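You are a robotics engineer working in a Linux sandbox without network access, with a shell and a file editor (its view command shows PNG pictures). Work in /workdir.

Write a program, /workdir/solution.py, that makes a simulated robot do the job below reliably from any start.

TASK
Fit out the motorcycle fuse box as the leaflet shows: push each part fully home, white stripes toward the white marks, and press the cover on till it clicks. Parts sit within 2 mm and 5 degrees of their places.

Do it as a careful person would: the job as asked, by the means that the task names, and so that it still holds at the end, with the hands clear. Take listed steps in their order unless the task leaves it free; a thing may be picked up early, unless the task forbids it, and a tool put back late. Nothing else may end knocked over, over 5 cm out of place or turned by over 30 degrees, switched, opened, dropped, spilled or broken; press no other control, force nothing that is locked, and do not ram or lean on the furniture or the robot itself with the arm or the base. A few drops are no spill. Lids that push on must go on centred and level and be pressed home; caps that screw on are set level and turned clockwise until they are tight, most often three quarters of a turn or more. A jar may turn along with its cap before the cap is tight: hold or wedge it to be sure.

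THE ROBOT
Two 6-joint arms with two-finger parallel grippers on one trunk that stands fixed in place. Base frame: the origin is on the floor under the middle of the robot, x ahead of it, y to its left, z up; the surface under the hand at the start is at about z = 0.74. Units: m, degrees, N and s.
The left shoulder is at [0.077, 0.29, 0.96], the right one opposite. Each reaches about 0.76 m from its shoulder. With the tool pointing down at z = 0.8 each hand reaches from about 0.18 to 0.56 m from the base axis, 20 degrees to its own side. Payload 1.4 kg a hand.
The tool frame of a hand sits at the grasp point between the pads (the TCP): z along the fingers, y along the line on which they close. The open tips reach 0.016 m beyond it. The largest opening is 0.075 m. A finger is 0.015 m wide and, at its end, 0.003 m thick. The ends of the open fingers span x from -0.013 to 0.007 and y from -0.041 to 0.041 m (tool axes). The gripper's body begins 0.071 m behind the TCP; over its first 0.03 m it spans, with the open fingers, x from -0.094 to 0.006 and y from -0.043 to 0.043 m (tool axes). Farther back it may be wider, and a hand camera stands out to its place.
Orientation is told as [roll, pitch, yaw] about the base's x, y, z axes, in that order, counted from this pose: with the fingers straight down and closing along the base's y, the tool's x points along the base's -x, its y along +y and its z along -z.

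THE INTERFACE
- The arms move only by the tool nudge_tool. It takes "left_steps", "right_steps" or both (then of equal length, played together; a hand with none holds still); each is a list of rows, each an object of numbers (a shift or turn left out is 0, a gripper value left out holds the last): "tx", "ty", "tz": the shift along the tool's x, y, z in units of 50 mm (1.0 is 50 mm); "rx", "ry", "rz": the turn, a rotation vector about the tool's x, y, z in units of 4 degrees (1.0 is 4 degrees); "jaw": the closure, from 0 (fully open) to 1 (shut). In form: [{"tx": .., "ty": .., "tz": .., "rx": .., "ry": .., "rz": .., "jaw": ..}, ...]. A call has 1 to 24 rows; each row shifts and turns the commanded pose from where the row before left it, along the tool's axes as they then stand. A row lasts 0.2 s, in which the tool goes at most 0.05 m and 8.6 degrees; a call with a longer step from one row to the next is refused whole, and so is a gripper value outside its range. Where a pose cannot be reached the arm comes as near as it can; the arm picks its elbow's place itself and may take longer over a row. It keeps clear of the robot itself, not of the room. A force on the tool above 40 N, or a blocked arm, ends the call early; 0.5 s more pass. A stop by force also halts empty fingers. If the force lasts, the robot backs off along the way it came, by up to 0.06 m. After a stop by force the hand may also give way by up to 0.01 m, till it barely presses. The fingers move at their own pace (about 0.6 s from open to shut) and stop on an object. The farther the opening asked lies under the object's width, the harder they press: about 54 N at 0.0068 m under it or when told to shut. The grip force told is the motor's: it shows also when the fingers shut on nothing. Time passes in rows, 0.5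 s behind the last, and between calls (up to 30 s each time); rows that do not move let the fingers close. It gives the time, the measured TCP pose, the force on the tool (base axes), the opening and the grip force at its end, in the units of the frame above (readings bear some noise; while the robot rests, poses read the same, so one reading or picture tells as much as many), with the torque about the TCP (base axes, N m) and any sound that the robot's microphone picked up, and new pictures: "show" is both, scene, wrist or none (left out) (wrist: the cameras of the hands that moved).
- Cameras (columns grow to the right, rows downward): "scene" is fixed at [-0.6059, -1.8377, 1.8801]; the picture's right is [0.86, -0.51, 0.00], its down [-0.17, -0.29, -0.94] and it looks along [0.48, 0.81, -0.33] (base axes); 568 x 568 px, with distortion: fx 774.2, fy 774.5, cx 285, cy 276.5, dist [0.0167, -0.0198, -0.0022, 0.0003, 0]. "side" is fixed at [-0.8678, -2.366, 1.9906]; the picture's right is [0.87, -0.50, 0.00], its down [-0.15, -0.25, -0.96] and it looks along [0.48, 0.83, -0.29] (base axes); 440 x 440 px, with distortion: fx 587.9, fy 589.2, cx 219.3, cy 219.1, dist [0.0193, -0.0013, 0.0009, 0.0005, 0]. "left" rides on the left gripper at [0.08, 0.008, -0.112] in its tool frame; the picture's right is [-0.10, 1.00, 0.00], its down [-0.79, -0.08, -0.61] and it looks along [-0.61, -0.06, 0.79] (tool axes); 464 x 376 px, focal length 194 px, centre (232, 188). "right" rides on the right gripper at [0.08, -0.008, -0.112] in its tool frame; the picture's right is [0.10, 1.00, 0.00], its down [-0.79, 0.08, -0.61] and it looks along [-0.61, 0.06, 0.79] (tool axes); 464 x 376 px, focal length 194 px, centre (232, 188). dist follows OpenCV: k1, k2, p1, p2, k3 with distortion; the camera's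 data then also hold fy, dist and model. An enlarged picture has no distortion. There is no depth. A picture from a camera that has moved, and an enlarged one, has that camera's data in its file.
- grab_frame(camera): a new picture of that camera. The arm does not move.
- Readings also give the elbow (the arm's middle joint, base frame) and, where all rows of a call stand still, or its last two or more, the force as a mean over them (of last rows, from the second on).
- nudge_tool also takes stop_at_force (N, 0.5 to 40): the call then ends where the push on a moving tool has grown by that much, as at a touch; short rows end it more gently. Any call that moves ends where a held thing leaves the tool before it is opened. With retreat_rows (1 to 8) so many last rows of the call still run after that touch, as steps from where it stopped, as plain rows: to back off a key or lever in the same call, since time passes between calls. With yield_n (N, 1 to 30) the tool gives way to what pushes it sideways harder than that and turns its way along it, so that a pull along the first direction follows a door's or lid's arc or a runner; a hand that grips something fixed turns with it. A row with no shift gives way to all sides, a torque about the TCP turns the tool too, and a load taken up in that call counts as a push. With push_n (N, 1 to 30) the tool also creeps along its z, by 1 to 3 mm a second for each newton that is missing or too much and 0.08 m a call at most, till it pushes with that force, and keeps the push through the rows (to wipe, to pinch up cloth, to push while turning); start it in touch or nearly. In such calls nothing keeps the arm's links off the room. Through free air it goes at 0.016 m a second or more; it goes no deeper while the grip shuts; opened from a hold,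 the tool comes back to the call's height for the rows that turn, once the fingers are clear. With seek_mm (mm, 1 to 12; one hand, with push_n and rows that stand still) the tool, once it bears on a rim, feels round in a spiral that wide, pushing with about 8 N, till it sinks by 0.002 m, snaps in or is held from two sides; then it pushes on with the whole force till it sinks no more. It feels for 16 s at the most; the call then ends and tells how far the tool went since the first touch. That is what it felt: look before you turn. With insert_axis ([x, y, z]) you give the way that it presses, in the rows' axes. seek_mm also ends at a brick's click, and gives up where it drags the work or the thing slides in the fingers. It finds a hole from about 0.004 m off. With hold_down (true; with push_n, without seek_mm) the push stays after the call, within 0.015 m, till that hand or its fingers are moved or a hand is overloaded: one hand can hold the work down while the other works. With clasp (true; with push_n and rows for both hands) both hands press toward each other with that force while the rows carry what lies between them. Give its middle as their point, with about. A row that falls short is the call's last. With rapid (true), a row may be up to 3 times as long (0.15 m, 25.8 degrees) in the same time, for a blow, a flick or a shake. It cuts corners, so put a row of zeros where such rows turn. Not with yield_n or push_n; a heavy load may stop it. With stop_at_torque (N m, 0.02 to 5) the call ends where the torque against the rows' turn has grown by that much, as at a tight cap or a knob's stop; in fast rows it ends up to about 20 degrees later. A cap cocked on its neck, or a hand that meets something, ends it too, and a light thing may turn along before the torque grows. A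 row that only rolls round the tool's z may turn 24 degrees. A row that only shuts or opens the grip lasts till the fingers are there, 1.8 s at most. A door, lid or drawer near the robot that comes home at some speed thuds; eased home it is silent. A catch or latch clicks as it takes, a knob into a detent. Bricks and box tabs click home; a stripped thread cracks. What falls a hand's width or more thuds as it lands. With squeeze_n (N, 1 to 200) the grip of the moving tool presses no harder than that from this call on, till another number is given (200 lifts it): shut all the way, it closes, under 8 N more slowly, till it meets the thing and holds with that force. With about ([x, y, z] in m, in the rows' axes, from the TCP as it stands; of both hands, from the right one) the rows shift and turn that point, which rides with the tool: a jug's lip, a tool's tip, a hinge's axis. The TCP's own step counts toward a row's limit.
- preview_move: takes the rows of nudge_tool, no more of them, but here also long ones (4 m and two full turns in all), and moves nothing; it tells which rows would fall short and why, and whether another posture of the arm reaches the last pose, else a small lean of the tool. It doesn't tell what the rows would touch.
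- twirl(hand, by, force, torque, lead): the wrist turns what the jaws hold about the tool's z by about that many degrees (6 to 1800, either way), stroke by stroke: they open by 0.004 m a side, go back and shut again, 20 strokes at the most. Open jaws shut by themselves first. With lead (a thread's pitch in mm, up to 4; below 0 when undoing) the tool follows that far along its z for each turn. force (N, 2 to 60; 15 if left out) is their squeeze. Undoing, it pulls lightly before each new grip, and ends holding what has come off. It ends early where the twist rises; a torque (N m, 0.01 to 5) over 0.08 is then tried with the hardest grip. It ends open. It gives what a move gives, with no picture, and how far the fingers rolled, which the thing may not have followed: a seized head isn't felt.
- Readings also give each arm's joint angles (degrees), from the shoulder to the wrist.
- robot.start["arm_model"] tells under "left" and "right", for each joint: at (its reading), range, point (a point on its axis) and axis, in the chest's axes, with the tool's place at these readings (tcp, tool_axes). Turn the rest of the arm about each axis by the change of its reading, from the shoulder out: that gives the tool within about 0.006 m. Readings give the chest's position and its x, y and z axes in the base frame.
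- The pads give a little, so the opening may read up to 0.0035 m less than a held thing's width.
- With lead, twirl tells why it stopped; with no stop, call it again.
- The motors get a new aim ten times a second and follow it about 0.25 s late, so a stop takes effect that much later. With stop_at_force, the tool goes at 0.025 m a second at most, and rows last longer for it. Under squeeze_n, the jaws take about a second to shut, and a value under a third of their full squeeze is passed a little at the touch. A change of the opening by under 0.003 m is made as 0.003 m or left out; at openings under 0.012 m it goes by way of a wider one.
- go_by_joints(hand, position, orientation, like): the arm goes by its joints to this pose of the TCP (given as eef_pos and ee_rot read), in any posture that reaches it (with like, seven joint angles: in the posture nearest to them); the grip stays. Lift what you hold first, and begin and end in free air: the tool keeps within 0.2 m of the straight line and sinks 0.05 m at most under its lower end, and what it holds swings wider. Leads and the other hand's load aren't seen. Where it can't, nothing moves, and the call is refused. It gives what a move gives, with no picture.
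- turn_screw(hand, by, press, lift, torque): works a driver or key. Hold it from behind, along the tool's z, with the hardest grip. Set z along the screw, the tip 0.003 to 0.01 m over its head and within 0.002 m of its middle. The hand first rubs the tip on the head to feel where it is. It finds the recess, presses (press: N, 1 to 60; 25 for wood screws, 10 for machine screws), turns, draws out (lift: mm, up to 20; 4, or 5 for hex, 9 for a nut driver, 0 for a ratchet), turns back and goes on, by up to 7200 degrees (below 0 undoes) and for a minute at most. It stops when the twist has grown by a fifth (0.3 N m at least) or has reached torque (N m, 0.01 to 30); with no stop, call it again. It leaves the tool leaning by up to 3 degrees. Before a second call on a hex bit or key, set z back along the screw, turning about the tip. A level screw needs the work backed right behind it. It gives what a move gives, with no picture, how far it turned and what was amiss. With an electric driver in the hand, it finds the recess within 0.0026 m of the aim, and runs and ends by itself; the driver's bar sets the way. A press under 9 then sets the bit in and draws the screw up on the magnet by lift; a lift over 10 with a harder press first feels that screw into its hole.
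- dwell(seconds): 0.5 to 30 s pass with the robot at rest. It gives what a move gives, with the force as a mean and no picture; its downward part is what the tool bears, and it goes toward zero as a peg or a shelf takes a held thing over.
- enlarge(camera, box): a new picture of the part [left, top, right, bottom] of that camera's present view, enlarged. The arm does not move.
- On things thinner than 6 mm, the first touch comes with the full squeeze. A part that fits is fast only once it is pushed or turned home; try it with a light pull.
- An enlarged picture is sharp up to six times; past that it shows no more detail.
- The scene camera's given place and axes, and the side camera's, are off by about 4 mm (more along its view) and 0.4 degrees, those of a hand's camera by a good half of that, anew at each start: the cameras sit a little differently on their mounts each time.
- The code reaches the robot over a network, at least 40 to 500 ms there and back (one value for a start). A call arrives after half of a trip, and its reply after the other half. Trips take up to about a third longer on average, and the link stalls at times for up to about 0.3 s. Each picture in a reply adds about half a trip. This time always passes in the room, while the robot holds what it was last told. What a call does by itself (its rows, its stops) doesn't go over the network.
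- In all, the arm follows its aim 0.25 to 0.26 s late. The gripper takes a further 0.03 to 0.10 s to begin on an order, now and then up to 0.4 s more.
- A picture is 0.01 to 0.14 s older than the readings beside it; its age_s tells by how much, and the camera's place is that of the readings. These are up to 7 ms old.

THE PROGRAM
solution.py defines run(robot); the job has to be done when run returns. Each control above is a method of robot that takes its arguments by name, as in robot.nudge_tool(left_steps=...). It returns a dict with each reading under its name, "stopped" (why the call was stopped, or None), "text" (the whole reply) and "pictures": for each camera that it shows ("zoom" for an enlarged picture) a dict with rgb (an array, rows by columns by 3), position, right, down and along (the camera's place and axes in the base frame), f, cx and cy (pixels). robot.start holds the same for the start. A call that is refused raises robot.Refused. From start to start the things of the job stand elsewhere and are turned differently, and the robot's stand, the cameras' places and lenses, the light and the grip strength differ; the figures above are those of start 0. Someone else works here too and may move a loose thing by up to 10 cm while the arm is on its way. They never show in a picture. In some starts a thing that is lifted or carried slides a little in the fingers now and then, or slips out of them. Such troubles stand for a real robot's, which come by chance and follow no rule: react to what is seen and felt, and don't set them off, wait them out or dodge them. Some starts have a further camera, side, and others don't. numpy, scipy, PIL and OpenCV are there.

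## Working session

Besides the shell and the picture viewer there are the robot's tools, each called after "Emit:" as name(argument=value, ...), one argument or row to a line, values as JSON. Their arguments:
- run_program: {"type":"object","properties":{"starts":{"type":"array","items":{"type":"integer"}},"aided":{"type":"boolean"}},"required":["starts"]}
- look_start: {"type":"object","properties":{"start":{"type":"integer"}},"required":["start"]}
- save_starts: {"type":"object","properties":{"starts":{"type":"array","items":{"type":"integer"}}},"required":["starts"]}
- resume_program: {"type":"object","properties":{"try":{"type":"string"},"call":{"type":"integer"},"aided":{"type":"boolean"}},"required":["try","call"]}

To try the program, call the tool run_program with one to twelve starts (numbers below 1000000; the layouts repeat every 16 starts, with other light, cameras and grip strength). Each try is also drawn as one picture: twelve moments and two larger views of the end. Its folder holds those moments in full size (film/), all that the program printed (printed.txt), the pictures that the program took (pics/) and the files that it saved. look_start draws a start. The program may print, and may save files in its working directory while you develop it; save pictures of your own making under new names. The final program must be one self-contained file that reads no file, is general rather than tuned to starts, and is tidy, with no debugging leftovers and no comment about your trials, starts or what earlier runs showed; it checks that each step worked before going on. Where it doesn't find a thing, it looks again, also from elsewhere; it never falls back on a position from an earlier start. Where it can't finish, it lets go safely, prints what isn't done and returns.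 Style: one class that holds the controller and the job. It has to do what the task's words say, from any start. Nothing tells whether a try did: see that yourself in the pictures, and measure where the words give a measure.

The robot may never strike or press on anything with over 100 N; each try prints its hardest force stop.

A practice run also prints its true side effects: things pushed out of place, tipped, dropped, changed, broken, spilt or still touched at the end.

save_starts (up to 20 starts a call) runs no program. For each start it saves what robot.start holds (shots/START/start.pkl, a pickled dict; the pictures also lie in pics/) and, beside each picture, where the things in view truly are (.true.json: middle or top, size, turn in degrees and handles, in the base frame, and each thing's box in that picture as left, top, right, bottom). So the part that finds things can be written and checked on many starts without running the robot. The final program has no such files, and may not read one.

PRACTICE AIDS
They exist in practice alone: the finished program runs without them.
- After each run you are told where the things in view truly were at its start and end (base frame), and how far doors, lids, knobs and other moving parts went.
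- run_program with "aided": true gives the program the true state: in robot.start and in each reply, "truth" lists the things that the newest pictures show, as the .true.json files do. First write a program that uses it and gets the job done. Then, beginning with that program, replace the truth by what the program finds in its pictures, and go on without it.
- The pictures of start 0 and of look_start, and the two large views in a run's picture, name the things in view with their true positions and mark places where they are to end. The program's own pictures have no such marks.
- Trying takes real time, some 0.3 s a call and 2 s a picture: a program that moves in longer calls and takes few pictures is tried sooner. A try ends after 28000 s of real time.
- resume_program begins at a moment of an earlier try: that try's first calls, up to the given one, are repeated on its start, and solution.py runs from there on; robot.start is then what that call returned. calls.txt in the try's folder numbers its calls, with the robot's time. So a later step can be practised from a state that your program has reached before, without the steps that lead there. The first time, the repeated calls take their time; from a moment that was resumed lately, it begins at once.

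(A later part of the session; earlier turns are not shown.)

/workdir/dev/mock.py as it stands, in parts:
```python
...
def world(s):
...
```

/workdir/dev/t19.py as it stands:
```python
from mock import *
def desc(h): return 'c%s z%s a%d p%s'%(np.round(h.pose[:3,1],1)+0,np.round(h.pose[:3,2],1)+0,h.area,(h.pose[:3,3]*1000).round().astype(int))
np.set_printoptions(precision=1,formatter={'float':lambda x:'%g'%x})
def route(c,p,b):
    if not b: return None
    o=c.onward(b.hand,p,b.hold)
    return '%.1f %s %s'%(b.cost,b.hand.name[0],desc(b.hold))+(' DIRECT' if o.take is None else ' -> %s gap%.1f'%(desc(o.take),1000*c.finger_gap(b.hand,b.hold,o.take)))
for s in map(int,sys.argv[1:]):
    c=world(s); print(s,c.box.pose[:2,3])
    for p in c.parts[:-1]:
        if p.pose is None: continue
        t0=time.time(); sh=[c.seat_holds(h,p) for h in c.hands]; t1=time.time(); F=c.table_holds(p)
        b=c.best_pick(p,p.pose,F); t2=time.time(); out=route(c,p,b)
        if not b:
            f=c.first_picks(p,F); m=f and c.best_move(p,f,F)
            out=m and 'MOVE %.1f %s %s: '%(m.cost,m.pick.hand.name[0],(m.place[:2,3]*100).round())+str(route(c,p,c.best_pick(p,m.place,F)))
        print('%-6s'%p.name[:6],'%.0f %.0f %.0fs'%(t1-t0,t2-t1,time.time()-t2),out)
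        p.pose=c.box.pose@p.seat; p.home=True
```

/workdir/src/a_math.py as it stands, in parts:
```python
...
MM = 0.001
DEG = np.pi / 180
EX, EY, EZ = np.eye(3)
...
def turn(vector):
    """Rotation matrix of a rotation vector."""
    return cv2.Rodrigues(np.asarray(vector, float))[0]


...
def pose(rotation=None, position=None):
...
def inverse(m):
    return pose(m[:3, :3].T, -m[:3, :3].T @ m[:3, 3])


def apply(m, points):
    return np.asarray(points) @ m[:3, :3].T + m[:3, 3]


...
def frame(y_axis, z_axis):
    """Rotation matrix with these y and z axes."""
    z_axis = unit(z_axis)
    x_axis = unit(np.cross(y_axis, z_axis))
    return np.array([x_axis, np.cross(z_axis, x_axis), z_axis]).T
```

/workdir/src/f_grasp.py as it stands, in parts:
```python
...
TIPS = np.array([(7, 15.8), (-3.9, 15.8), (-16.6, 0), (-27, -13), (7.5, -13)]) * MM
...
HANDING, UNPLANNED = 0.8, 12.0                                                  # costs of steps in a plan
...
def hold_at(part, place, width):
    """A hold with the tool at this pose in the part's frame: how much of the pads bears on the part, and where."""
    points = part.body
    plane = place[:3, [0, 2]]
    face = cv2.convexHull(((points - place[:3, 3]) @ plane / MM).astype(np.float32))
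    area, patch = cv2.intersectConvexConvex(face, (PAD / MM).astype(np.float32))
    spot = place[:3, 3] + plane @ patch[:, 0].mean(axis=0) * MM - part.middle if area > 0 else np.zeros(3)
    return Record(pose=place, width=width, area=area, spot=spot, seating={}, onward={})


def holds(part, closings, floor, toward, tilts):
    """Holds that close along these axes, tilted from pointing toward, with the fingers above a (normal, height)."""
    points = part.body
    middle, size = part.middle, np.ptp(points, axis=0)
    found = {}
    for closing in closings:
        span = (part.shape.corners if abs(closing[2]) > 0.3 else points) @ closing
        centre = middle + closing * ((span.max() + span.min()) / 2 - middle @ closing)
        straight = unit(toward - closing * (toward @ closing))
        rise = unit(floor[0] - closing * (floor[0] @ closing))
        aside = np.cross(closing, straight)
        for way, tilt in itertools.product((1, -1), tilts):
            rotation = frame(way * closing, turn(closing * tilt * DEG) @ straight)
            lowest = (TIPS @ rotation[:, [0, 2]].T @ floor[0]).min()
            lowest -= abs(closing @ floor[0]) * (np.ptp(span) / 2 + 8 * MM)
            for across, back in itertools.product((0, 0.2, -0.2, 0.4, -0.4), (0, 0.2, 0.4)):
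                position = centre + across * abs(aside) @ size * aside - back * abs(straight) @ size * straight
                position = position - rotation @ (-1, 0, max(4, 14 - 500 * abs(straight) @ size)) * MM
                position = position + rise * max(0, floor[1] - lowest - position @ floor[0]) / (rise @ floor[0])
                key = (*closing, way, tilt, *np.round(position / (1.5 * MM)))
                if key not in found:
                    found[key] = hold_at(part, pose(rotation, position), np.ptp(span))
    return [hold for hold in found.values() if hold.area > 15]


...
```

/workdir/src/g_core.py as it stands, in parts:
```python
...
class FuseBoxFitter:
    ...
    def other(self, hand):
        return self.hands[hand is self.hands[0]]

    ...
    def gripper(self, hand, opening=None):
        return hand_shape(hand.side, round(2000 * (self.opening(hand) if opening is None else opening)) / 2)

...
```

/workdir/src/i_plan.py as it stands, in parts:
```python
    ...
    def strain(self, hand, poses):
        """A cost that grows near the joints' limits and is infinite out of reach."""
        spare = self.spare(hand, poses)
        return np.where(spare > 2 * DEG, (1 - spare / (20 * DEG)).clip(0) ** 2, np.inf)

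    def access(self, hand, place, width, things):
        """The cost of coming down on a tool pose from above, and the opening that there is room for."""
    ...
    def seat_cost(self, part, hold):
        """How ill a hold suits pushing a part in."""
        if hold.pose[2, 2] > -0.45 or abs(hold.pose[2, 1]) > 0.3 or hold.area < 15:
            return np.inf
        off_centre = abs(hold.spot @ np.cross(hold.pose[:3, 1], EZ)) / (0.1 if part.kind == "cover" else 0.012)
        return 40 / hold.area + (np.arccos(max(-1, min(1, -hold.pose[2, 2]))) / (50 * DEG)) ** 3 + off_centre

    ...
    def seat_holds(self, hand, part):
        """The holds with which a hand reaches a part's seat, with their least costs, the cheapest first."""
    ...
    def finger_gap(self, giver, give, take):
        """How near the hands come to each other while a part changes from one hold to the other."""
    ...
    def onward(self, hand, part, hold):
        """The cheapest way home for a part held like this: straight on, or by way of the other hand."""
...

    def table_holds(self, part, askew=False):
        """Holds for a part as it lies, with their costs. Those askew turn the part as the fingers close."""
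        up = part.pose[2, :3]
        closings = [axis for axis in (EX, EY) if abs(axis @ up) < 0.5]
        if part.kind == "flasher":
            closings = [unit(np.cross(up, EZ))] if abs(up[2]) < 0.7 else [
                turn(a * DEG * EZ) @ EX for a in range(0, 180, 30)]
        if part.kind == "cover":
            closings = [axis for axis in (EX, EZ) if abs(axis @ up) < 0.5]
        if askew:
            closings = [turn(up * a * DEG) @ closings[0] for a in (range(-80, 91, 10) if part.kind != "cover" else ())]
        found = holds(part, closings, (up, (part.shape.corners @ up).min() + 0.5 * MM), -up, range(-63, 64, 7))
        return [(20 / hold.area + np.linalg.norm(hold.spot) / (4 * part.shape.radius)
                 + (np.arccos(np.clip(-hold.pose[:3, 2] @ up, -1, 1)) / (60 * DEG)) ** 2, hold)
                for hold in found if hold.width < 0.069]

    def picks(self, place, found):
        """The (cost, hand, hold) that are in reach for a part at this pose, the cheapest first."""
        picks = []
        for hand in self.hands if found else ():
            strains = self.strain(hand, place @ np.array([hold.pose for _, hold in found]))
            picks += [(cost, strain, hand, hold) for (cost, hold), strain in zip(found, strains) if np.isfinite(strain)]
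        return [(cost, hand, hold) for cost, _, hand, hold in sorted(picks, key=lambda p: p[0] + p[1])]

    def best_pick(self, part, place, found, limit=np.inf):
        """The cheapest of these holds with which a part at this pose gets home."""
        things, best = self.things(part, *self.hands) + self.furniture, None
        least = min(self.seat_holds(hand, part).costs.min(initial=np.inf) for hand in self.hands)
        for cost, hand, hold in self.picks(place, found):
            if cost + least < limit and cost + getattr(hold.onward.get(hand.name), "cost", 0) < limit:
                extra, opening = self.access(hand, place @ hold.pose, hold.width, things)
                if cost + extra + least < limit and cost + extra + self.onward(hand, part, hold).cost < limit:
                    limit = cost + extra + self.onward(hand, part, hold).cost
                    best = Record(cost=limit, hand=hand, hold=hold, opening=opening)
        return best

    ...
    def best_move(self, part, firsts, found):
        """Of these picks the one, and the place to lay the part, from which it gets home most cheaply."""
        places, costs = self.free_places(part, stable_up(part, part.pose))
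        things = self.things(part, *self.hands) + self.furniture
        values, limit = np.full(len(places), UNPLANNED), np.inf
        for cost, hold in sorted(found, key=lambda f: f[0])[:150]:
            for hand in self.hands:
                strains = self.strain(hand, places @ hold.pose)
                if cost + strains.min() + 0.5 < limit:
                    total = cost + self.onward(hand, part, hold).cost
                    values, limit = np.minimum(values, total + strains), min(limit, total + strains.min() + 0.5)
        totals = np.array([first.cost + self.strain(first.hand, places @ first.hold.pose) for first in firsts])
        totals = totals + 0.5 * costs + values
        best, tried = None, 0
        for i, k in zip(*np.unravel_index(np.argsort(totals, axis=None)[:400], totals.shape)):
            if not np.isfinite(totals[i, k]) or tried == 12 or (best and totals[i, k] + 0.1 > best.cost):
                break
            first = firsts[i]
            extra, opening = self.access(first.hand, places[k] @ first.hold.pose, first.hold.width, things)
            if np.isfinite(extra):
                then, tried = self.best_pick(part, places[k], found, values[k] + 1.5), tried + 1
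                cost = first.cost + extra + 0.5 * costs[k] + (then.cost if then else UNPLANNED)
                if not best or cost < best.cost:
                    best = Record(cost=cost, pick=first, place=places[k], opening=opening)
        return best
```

```bash
cd /workdir && cat > dev/t22.py <<'EOF'
from mock import *
from scipy.spatial import cKDTree
c=world(0); L,R=c.hands
def cloud(body,n):
    P=[]
    for s in body.solids[:n]:
        for tri in ConvexHull(s.points).simplices:
            a,b,d=s.points[tri]; k=int(max(np.linalg.norm(a-b),np.linalg.norm(a-d),np.linalg.norm(b-d))/0.001)+1
            P+=[a+(b-a)*i/k+(d-a)*j/k for i in range(k+1) for j in range(k+1-i)]
    return np.array(P)
p=c.parts[6]; CA=cloud(c.gripper(L,0.0191),2); CB=cloud(c.gripper(R,0.0154),2); TA=cKDTree(CA)
for way in (1,-1):
  for at in (-15,0,15,30):
    rot=frame(way*EX,turn(EX*at*DEG)@-EY)
    for zc in (1,3):
        pos=np.array([0,0,0.]); pos[1]=-0.0022-(TIPS@rot[:,[0,2]].T)[:,1].min(); pos[2]=zc*MM-(rot@(0.0015,0,0.0158))[2]
        A=hold_at(p,pose(rot,pos),0.0191); out=[]
        for bt in (0,15,30,45):
            rb=frame(EY,turn(EY*-bt*DEG)@-EZ); best=(0,)
            for x in range(-6,5):
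                for z in (4,6):
                    pb=np.array([x,0,z])*MM-rb@(0.007,0,0.0158); B=hold_at(p,pose(rb,pb),0.0054)
                    if B.area<55 or abs(B.spot[0])>0.003: continue
                    d=TA.query(apply(inverse(A.pose)@B.pose,CB[::3]),distance_upper_bound=0.02)[0].min()
                    if d>best[0]: best=(d,x,z,B.area,c.finger_gap(L,A,B))
            out.append('%d: %.1f(%.1f) x%d z%d a%d'%(bt,best[0]*1000,best[4]*1000,*best[1:4]) if best[0] else '-')
        print(way,at,zc,'a%d'%A.area,'straight-up' if rot[2,0]>0 else 'slant-up',' | '.join(out))
EOF
OMP_NUM_THREADS=1 python3 dev/t22.py
```

```text
1 -15 1 a11 slant-up 0: 1.7(-2.4) x-6 z6 a74 | 15: 2.4(-1.4) x-5 z4 a78 | 30: 2.7(-1.5) x-2 z4 a64 | 45: 1.7(-3.7) x1 z4 a61
1 -15 3 a17 slant-up 0: 0.6(-4.2) x-6 z6 a74 | 15: 1.8(-2.2) x-5 z4 a78 | 30: 1.7(-2.5) x-2 z4 a64 | 45: 0.6(-5.1) x1 z4 a61
1 0 1 a31 slant-up 0: 0.1(-5.3) x-6 z6 a74 | 15: 0.4(-4.7) x-5 z4 a78 | 30: 0.1(-5.8) x-2 z4 a64 | 45: 0.1(-6.9) x1 z4 a61
1 0 3 a39 slant-up 0: 0.1(-6.9) x-6 z6 a74 | 15: 0.1(-5.5) x-5 z4 a78 | 30: 0.1(-6.8) x-2 z4 a64 | 45: 0.1(-8.4) x-1 z4 a61
1 15 1 a31 slant-up 0: 0.1(-10.7) x-6 z6 a74 | 15: 0.1(-11.9) x-4 z4 a78 | 30: 0.1(-13.5) x-3 z4 a64 | 45: 0.1(-13.4) x1 z4 a61
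1 15 3 a34 slant-up 0: 0.1(-11.2) x-6 z6 a74 | 15: 0.1(-12.4) x-4 z4 a78 | 30: 0.1(-14.0) x-1 z4 a64 | 45: 0.1(-13.4) x-1 z4 a61
1 30 1 a32 slant-up 0: 0.1(-30.8) x-6 z6 a74 | 15: 0.1(-32.9) x-5 z4 a78 | 30: 0.1(-36.6) x-4 z4 a64 | 45: 0.1(-36.6) x0 z4 a61
1 30 3 a28 slant-up 0: 0.1(-30.8) x-6 z6 a74 | 15: 0.1(-31.9) x-5 z4 a78 | 30: 0.1(-36.6) x-4 z4 a64 | 45: 0.1(-36.6) x0 z4 a61
-1 -15 1 a10 straight-up 0: 4.2(3.0) x-6 z6 a74 | 15: 4.7(3.2) x-4 z4 a78 | 30: 6.0(4.8) x-2 z4 a64 | 45: 6.5(5.4) x0 z4 a61
-1 -15 3 a17 straight-up 0: 3.5(2.2) x-6 z6 a74 | 15: 3.8(3.0) x-5 z4 a78 | 30: 4.5(3.7) x-3 z4 a64 | 45: 5.1(4.0) x0 z4 a61
-1 0 1 a24 straight-up 0: 3.5(3.0) x-6 z6 a74 | 15: 3.7(3.2) x-5 z4 a78 | 30: 4.3(3.9) x-3 z4 a64 | 45: 4.9(4.4) x0 z4 a61
-1 0 3 a32 straight-up 0: 2.6(1.8) x-6 z6 a74 | 15: 3.1(2.7) x-5 z4 a78 | 30: 3.3(2.9) x-3 z4 a64 | 45: 3.4(3.0) x0 z4 a61
-1 15 1 a21 straight-up 0: 2.0(-1.5) x-6 z6 a74 | 15: 2.7(0.6) x-5 z4 a78 | 30: 2.7(1.2) x-2 z4 a64 | 45: 2.1(1.2) x0 z4 a61
-1 15 3 a25 straight-up 0: 0.7(-2.7) x-6 z6 a74 | 15: 2.2(-0.1) x-5 z4 a78 | 30: 2.2(0.9) x-2 z4 a64 | 45: 1.4(0.5) x1 z4 a61
-1 30 1 a17 straight-up 0: 0.2(-4.2) x-6 z6 a74 | 15: 1.5(-1.9) x-5 z4 a78 | 30: 1.2(-0.1) x-1 z4 a64 | 45: 0.2(0.4) x1 z4 a61
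-1 30 3 a18 straight-up 0: 0.1(-5.9) x-6 z6 a74 | 15: 1.0(-2.7) x-5 z4 a78 | 30: 0.8(-1.0) x-1 z4 a64 | 45: 0.1(-0.9) x1 z4 a61
```

```bash
cd /workdir && python3 - <<'EOF'
p='src/f_grasp.py'; s=open(p).read()
a=s.index("            lowest = (TIPS @"); b=s.index("                key = (*closing")
s=s[:a]+'''            tips = TIPS @ rotation[:, [0, 2]].T
            lowest = (tips @ floor[0]).min() - abs(closing @ floor[0]) * (np.ptp(span) / 2 + 8 * MM)
            wide, deep = np.ptp(points @ aside), np.ptp(points @ straight)
            for across, depth in itertools.product((0, 0.14, -0.14, 0.28, -0.28, 0.42, -0.42), (1, 0.67, 0.45)):
                position = centre + aside * (across * wide - tips[:2].mean(axis=0) @ aside)
                position = position + straight * (min(depth * deep, depth * 0.03) - deep / 2 - (tips @ straight).max())
                position = position + rise * max(0, floor[1] - lowest - position @ floor[0]) / (rise @ floor[0])
'''+s[b:]
s=s.replace('''    points = part.body
    middle, size = part.middle, np.ptp(points, axis=0)
    found = {}''','''    points, middle, found = part.body, part.middle, {}''')
open(p,'w').write(s)
p='src/i_plan.py'; s=open(p).read()
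s=s.replace('''    def table_holds(''','''    def least_onward(self, hand, part, hold):
        """About the least that the way home can cost, known without working it out."""
        if hand.name in hold.onward:
            return hold.onward[hand.name].cost
        handed = HANDING + 0.7 + self.seat_holds(self.other(hand), part).costs.min(initial=np.inf)
        return min(self.seat_cost(part, hold) + 0.1, handed)

    def table_holds(''')
a=s.index("        least = min(self.seat_holds"); b=s.index("                    limit = cost + extra + self.onward")
s=s[:a]+'''        for cost, hand, hold in self.picks(place, found):
            least = cost + self.least_onward(hand, part, hold)
            if least < limit:
                extra, opening = self.access(hand, place @ hold.pose, hold.width, things)
                if least + extra < limit and cost + extra + self.onward(hand, part, hold).cost < limit:
'''+s[b:]
s=s.replace("key=lambda f: f[0])[:150]:","key=lambda f: f[0]):")
s=s.replace('''                strains = self.strain(hand, places @ hold.pose)
                if cost + strains.min() + 0.5 < limit:
                    total = cost + self.onward(hand, part, hold).cost
                    values, limit = np.minimum(values, total + strains), min(limit, total + strains.min() + 0.5)
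''','''                if cost + self.least_onward(hand, part, hold) < limit:
                    strains = self.strain(hand, places @ hold.pose)
                    if np.isfinite(self.access(hand, places[strains.argmin()] @ hold.pose, hold.width, table)[0]):
                        totals = cost + self.onward(hand, part, hold).cost + strains
                        values, limit = np.minimum(values, totals), min(limit, totals.min() + 0.3)
''').replace("        values, limit = np.full(len(places), UNPLANNED), np.inf","        values, limit, table = np.full(len(places), UNPLANNED), np.inf, self.furniture[1:2]")
open(p,'w').write(s)
EOF
OMP_NUM_THREADS=1 python3 dev/t19.py 0 2
```

```text
0 [0.552 -0.12]
igniti 0 4 0s 3.7 r c[0 1 0] z[-1 0 -0.1] a347 p[ 5  0 10] -> c[0 1 0] z[0.8 0 -0.6] a257 p[-9  0 37] gap5.2
diode  0 8 0s 2.9 l c[0 -1 0] z[-1 0 0.2] a46 p[15  0 -1] -> c[0 1 0] z[0.5 0 -0.9] a54 p[-4  0 27] gap4.7
start  0 1 0s 2.0 l c[1 0 0] z[0 1 0] a514 p[ 0 -2 15] -> c[0 1 0] z[0.6 0 -0.8] a114 p[-4  0 31] gap4.3
lights 0 1 0s 2.7 r c[1 0 0] z[0 0.7 -0.8] a127 p[  0 -17  24] DIRECT
fan re 0 0 0s 1.6 r c[1 0 0] z[0 0.7 -0.8] a474 p[ 0 -2 13] DIRECT
flashe 1 1 0s 1.6 l c[-0.9 0.4 0] z[0.4 0.9 0.1] a253 p[ -5 -10   2] -> c[-0.9 0.3 0] z[0.1 0.3 -0.9] a155 p[-1 -4 38] gap4.8
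red fu 0 1 0s 4.8 l c[1 0 0] z[0 -0.8 0.6] a15 p[ 0 15 -2] -> c[0 1 0] z[0.2 0 -1] a78 p[-2  0 21] gap1.5
green  0 2 0s 3.0 l c[-1 0 0] z[0 -1 0] a31 p[ 0 14  1] -> c[0 -1 0] z[-0.2 0 -1] a78 p[ 2  0 21] gap2.6
blue f 0 0 0s 4.4 l c[-1 0 0] z[0 -1 -0.2] a21 p[ 0 15  3] -> c[0 1 0] z[0.4 0 -0.9] a70 p[-4  0 21] gap1.2
orange 0 2 0s 4.0 r c[-1 0 0] z[0 -1 0] a24 p[ 0 14 -1] -> c[0 -1 0] z[-0.8 0 -0.7] a61 p[ 6  0 20] gap4.3
yellow 0 1 0s 4.8 l c[1 0 0] z[0 -0.7 0.7] a16 p[ 0 14 -1] -> c[0 1 0] z[0.2 0 -1] a78 p[-2  0 21] gap1.7
purple 0 0 0s []
2 [0.602 -0.07]
igniti 0 0 0s []
diode  0 6 0s 3.9 l c[0 1 0] z[-0.9 0 -0.5] a28 p[18  0  7] -> c[0 1 0] z[0.7 0 -0.7] a45 p[-8  0 26] gap4.3
start  0 0 0s 2.2 r c[1 0 0] z[0 1 0] a458 p[ 0 -2 11] -> c[0 1 0] z[0.7 0 -0.7] a115 p[-6  0 31] gap6.0
lights 0 0 0s 3.3 r c[-1 0 0] z[0 1 0.2] a173 p[  0 -12   0] -> c[0 1 0] z[0.8 0 -0.6] a134 p[-4  0 29] gap4.0
fan re 0 0 0s 4.8 r c[-1 0 0] z[0 0.9 0.5] a201 p[ 0 -4 -4] -> c[0 1 0] z[0.8 0 -0.6] a97 p[-16   0  29] gap4.6
flashe 1 2 0s 2.0 l c[-0.9 0.4 0] z[0.4 0.8 0.4] a435 p[-1 -2  3] -> c[0.2 1 0] z[0.5 -0.1 -0.9] a148 p[-6  1 38] gap4.6
red fu 0 1 0s 2.9 l c[-1 0 0] z[0 -1 0] a24 p[ 0 14 -1] -> c[0 1 0] z[0.6 0 -0.8] a61 p[-5  0 21] gap4.5
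green  0 2 0s 5.3 l c[1 0 0] z[0 -0.7 0.7] a16 p[ 0 14 -1] -> c[0 1 0] z[0.6 0 -0.8] a61 p[-5  0 21] gap1.7
blue f 0 2 0s 5.2 l c[1 0 0] z[0 -0.8 0.6] a15 p[ 0 15 -2] -> c[0 1 0] z[0.5 0 -0.9] a64 p[-3  0 21] gap1.3
orange 0 1 0s 5.2 l c[1 0 0] z[0 -0.8 0.6] a15 p[ 0 15 -2] -> c[0 1 0] z[0.5 0 -0.9] a64 p[-3  0 21] gap1.3
yellow 0 0 0s []
purple 0 1 0s 5.6 l c[1 0 0] z[0 -0.7 0.8] a16 p[ 0 13 -3] -> c[0 -1 0] z[-0.4 0 -0.9] a70 p[ 4  0 21] gap1.2
```

```bash
cd /workdir && wc -l src/*.py dev/e10.py dev/dbg.py && cat src/a_math.py src/b_arm.py src/c_shape.py
```

```text
   74 src/a_math.py
   78 src/b_arm.py
   90 src/c_shape.py
  102 src/d_model.py
  203 src/e_edge.py
   88 src/f_grasp.py
  246 src/g_core.py
  125 src/h_move.py
  207 src/i_plan.py
   86 src/j_track.py
   70 src/k_steps.py
   35 dev/e10.py
   60 dev/dbg.py
 1464 total
import functools
import itertools
from types import SimpleNamespace as Record

import cv2
import numpy as np
from scipy.spatial import ConvexHull
from scipy.spatial.transform import Rotation

MM = 0.001
DEG = np.pi / 180
EX, EY, EZ = np.eye(3)


# ---------------------------------------------------------------- poses

def turn(vector):
    """Rotation matrix of a rotation vector."""
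    return cv2.Rodrigues(np.asarray(vector, float))[0]


def turn_of(matrix):
    """Rotation vector of a rotation matrix or pose."""
    return Rotation.from_matrix(matrix[:3, :3]).as_rotvec()


def pose(rotation=None, position=None):
    out = np.eye(4)
    if rotation is not None:
        out[:3, :3] = rotation
    if position is not None:
        out[:3, 3] = position
    return out


def inverse(m):
    return pose(m[:3, :3].T, -m[:3, :3].T @ m[:3, 3])


def apply(m, points):
    return np.asarray(points) @ m[:3, :3].T + m[:3, 3]


def shifted(m, shift):
    return pose(m[:3, :3], m[:3, 3] + shift)


def nudged(m, twist):
    """The pose shifted by twist[:3] and turned about its own origin by twist[3:]."""
    return pose(turn(twist[3:]) @ m[:3, :3], m[:3, 3] + twist[:3])


def twist_to(a, b):
    """The twist with which nudged(a, twist) is b."""
    return np.r_[b[:3, 3] - a[:3, 3], turn_of(b[:3, :3] @ a[:3, :3].T)]


def apart(a, b):
    """Distance and angle between two poses."""
    twist = twist_to(a, b)
    return np.linalg.norm(twist[:3]), np.linalg.norm(twist[3:])


def unit(vector):
    vector = np.asarray(vector, float)
    return vector / (np.linalg.norm(vector, axis=-1, keepdims=True) + 1e-12)


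def frame(y_axis, z_axis):
    """Rotation matrix with these y and z axes."""
    z_axis = unit(z_axis)
    x_axis = unit(np.cross(y_axis, z_axis))
    return np.array([x_axis, np.cross(z_axis, x_axis), z_axis]).T



# ---------------------------------------------------------------- the arms

SIDES = {"left": 1, "right": -1}
LIMITS = np.array([[-148, -88, -58, -88, -88, -118], [148, 118, 85, 88, 88, 118]]) * DEG
LINKS = [((0, 0, 0), EZ), ((0.02, 0, 0), EY), ((0, 0, 0.264), EY), ((0.245, 0, 0.06), EY),
         ((0.074, 0, 0), EZ), ((0, 0, 0), EX)]
FLANGE = pose(np.array([[0, 0, 1], [0, 1, 0], [-1, 0, 0]]), (0.1663, 0, -0.044))
FINGERS_DOWN = np.diag([-1.0, 1.0, -1.0])
PARKED = np.array([35, 5, 5, 70, 0, 0]) * DEG
FRICTION = np.array([0.05, 0.33, 0.28, 0.6, 0.53, 0.53]) * DEG      # how far a motor trails its command
GIVE = np.array([0.28, 0.2, 0.2, 1.5, 4.5, 3.0]) * DEG              # how far a link yields to 1 N m
PLAY = np.array([0.13, 0.08, 0.02, 0.05, 0.05, 0.05]) * DEG         # how far a link trails its motor

# How large an arm's errors may be: the shift and turn of its base, its joints' zeros, the shift and turn of its tool.
ARM_DOUBTS = np.r_[np.full(3, 25 * MM), np.array([0.15, 0.15, 0.1, 3, 0.8, 0.8, 3, 2, 2]) * DEG,
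                   np.full(3, 1.5 * MM), np.full(3, 0.25 * DEG)]


def shoulder(side):
    return np.array([0.06, 0.3 * side, 0.96])


def arm_chain(side, joints):
    """The tool's pose, and a point and the direction of each joint's axis."""
    rotation, point, points, axes = np.eye(3), shoulder(side), [], []
    for (offset, axis), angle in zip(LINKS, joints):
        point = point + rotation @ offset
        points.append(point)
        axes.append(rotation @ axis)
        rotation = rotation @ turn(axis * angle)
    return pose(rotation, point) @ FLANGE, np.array(points), np.array(axes)


def arm_pose(side, joints):
    return arm_chain(side, joints)[0]


def arm_joints(side, poses):
    """Joint angles, elbow up, for one tool pose or a stack of them; not-a-number where the arm is too short."""
    x, y, z, place = (np.moveaxis(poses[..., :3, k], -1, 0) for k in range(4))
    wrist = ((place - 0.1663 * z - 0.044 * x).T - shoulder(side)).T
    swing = np.arctan2(wrist[1], wrist[0])
    cos, sin = np.cos(swing), np.sin(swing)
    pitch = np.arctan2(-z[2], cos * z[0] + sin * z[1])
    yaw = np.arcsin(np.clip(cos * z[1] - sin * z[0], -1, 1))
    normal = np.array([cos * np.sin(pitch), sin * np.sin(pitch), np.cos(pitch)])
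    roll = np.arctan2((normal * y).sum(axis=0), -(normal * x).sum(axis=0))
    out = np.hypot(wrist[0], wrist[1]) - 0.02 - 0.074 * np.cos(pitch)
    up = wrist[2] + 0.074 * np.sin(pitch)
    upper, fore = 0.264, np.hypot(0.245, 0.06)
    bend = (out ** 2 + up ** 2 - upper ** 2 - fore ** 2) / (2 * upper * fore)
    bend = np.where(np.abs(bend) <= 1, np.arccos(np.clip(bend, -1, 1)), np.nan)
    lean = np.arctan2(out, up) - np.arctan2(fore * np.sin(bend), upper + fore * np.cos(bend))
    elbow = bend - np.arctan2(0.245, 0.06)
    return np.stack([swing, lean, elbow, pitch - lean - elbow, yaw, roll], axis=-1)


def read_pose(reading, name):
    angles = Rotation.from_euler("xyz", reading[name + "_ee_rot"], degrees=True)
    return pose(angles.as_matrix() @ FINGERS_DOWN, reading[name + "_eef_pos"])


def camera_pose(picture):
    axes = np.array([picture["right"], picture["down"], picture["along"]]).T
    return pose(Rotation.from_matrix(axes).as_matrix(), picture["position"])


def rows_between(a, b):
    """The row of nudge_tool that takes the commanded pose from a to b."""
    step = inverse(a) @ b
    values = np.r_[step[:3, 3] / 0.05, turn_of(step) / (4 * DEG)]
    return dict(zip(("tx", "ty", "tz", "rx", "ry", "rz"), map(float, values)))


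def jaw_for(opening):
    return float(np.clip(1 - opening / 0.075, 0, 1))

# ---------------------------------------------------------------- shapes, made of convex pieces

def piece(points, paint=None):
    """A convex solid, or a flat patch, from its corners in mm. Only painted pieces are looked for."""
    points = np.unique(np.round(np.array(points, float), 6), axis=0) * MM
    planes = None
    if np.ptp(points, axis=0).min() > 1e-6:
        planes = np.unique(np.round(ConvexHull(points).equations, 7), axis=0)
    return Record(points=points, planes=planes, paint=paint)


def block(xs, ys, zs, paint=None, bevel=0.0):
    """A block between these bounds in mm, with bevelled edges."""
    points = []
    for ends in itertools.product((0, 1), repeat=3):
        corner = np.array([bounds[end] for bounds, end in zip((xs, ys, zs), ends)], float)
        inward = bevel * (1 - 2 * np.array(ends))
        points += [corner + inward * (1 - axis) for axis in np.eye(3)]
    return piece(points, paint)


def around(middle, size):
    return middle - size / 2, middle + size / 2


def drum(rings, paint=None, middle=(0, 0), sides=40):
    """A solid of revolution about z from its (radius, height) rings in mm."""
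    angles = np.arange(sides) * 2 * np.pi / sides
    return piece([(middle[0] + r * np.cos(a), middle[1] + r * np.sin(a), z)
                  for r, z in rings for a in angles], paint)


def shape(pieces, slants=()):
    """A rigid thing. Slants are the normals of its large faces that lie askew."""
    solids = [p for p in pieces if p.planes is not None]
    corners = np.vstack([p.points for p in solids])
    middle = (corners.min(axis=0) + corners.max(axis=0)) / 2
    return Record(pieces=pieces, solids=solids, points=np.vstack([p.points for p in pieces]),
                  planes=np.vstack([p.planes for p in solids]), corners=corners,
                  first_planes=np.cumsum([0] + [len(p.planes) for p in solids[:-1]]),
                  first_corners=np.cumsum([0] + [len(p.points) for p in solids[:-1]]),
                  axes=unit([EX, EY, EZ, *slants]), middle=middle,
                  radius=np.linalg.norm(corners - middle, axis=1).max())


def gaps(a, place_a, b, place_b):
    """For each solid of shape a (rows) and of shape b (columns), a distance that they are at least apart."""
    axes_a, axes_b = a.axes @ place_a[:3, :3].T, b.axes @ place_b[:3, :3].T
    u, v = axes_a[:4, None], axes_b[:4]
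    across = (u[..., [1, 2, 0]] * v[..., [2, 0, 1]] - u[..., [2, 0, 1]] * v[..., [1, 2, 0]]).reshape(-1, 3)
    lengths = np.sqrt((across ** 2).sum(axis=1))
    axes = np.vstack([axes_a, axes_b, across[lengths > 0.05] / lengths[lengths > 0.05, None]])
    spans = []
    for body, place in ((a, place_a), (b, place_b)):
        along = apply(place, body.corners) @ axes.T
        spans.append([edge.reduceat(along, body.first_corners) for edge in (np.minimum, np.maximum)])
    (low_a, high_a), (low_b, high_b) = spans
    return np.maximum(low_a[:, None] - high_b, low_b - high_a[:, None]).max(axis=2)


def room(body, place, things):
    """How far each solid of a shape is at least from the (shape, pose) pairs, up to 0.1 m."""
    least, middle = np.full(len(body.solids), 0.1), apply(place, body.middle)
    for other, other_place in things:
        if np.linalg.norm(apply(other_place, other.middle) - middle) < body.radius + other.radius + 0.03:
            least = np.minimum(least, gaps(body, place, other, other_place).min(axis=1))
    return least


def ray_spans(body, eye, points):
    """Where rays from the eye (0) through the points (1) enter and leave each solid of a shape."""
    start = body.planes[:, :3] @ eye + body.planes[:, 3]
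    slope = (points - eye) @ body.planes[:, :3].T
    slope[np.abs(slope) < 1e-12] = 1e-12
    meet = -start / slope
    enter = np.maximum.reduceat(np.where(slope < 0, meet, -9.0), body.first_planes, axis=1)
    leave = np.minimum.reduceat(np.where(slope > 0, meet, 9.0), body.first_planes, axis=1)
    return enter, leave


def hidden_by(things, eye, points):
    """Which points are hidden from the eye by any of the (shape, pose) pairs."""
    hidden, near = np.zeros(len(points), bool), 0.03 / np.linalg.norm(points - eye, axis=1)[:, None]
    for body, place in things:
        back = inverse(place)
        enter, leave = ray_spans(body, apply(back, eye), apply(back, points))
        hidden |= ((enter < leave) & (enter < 0.998) & (enter > near)).any(axis=1)
    return hidden
```

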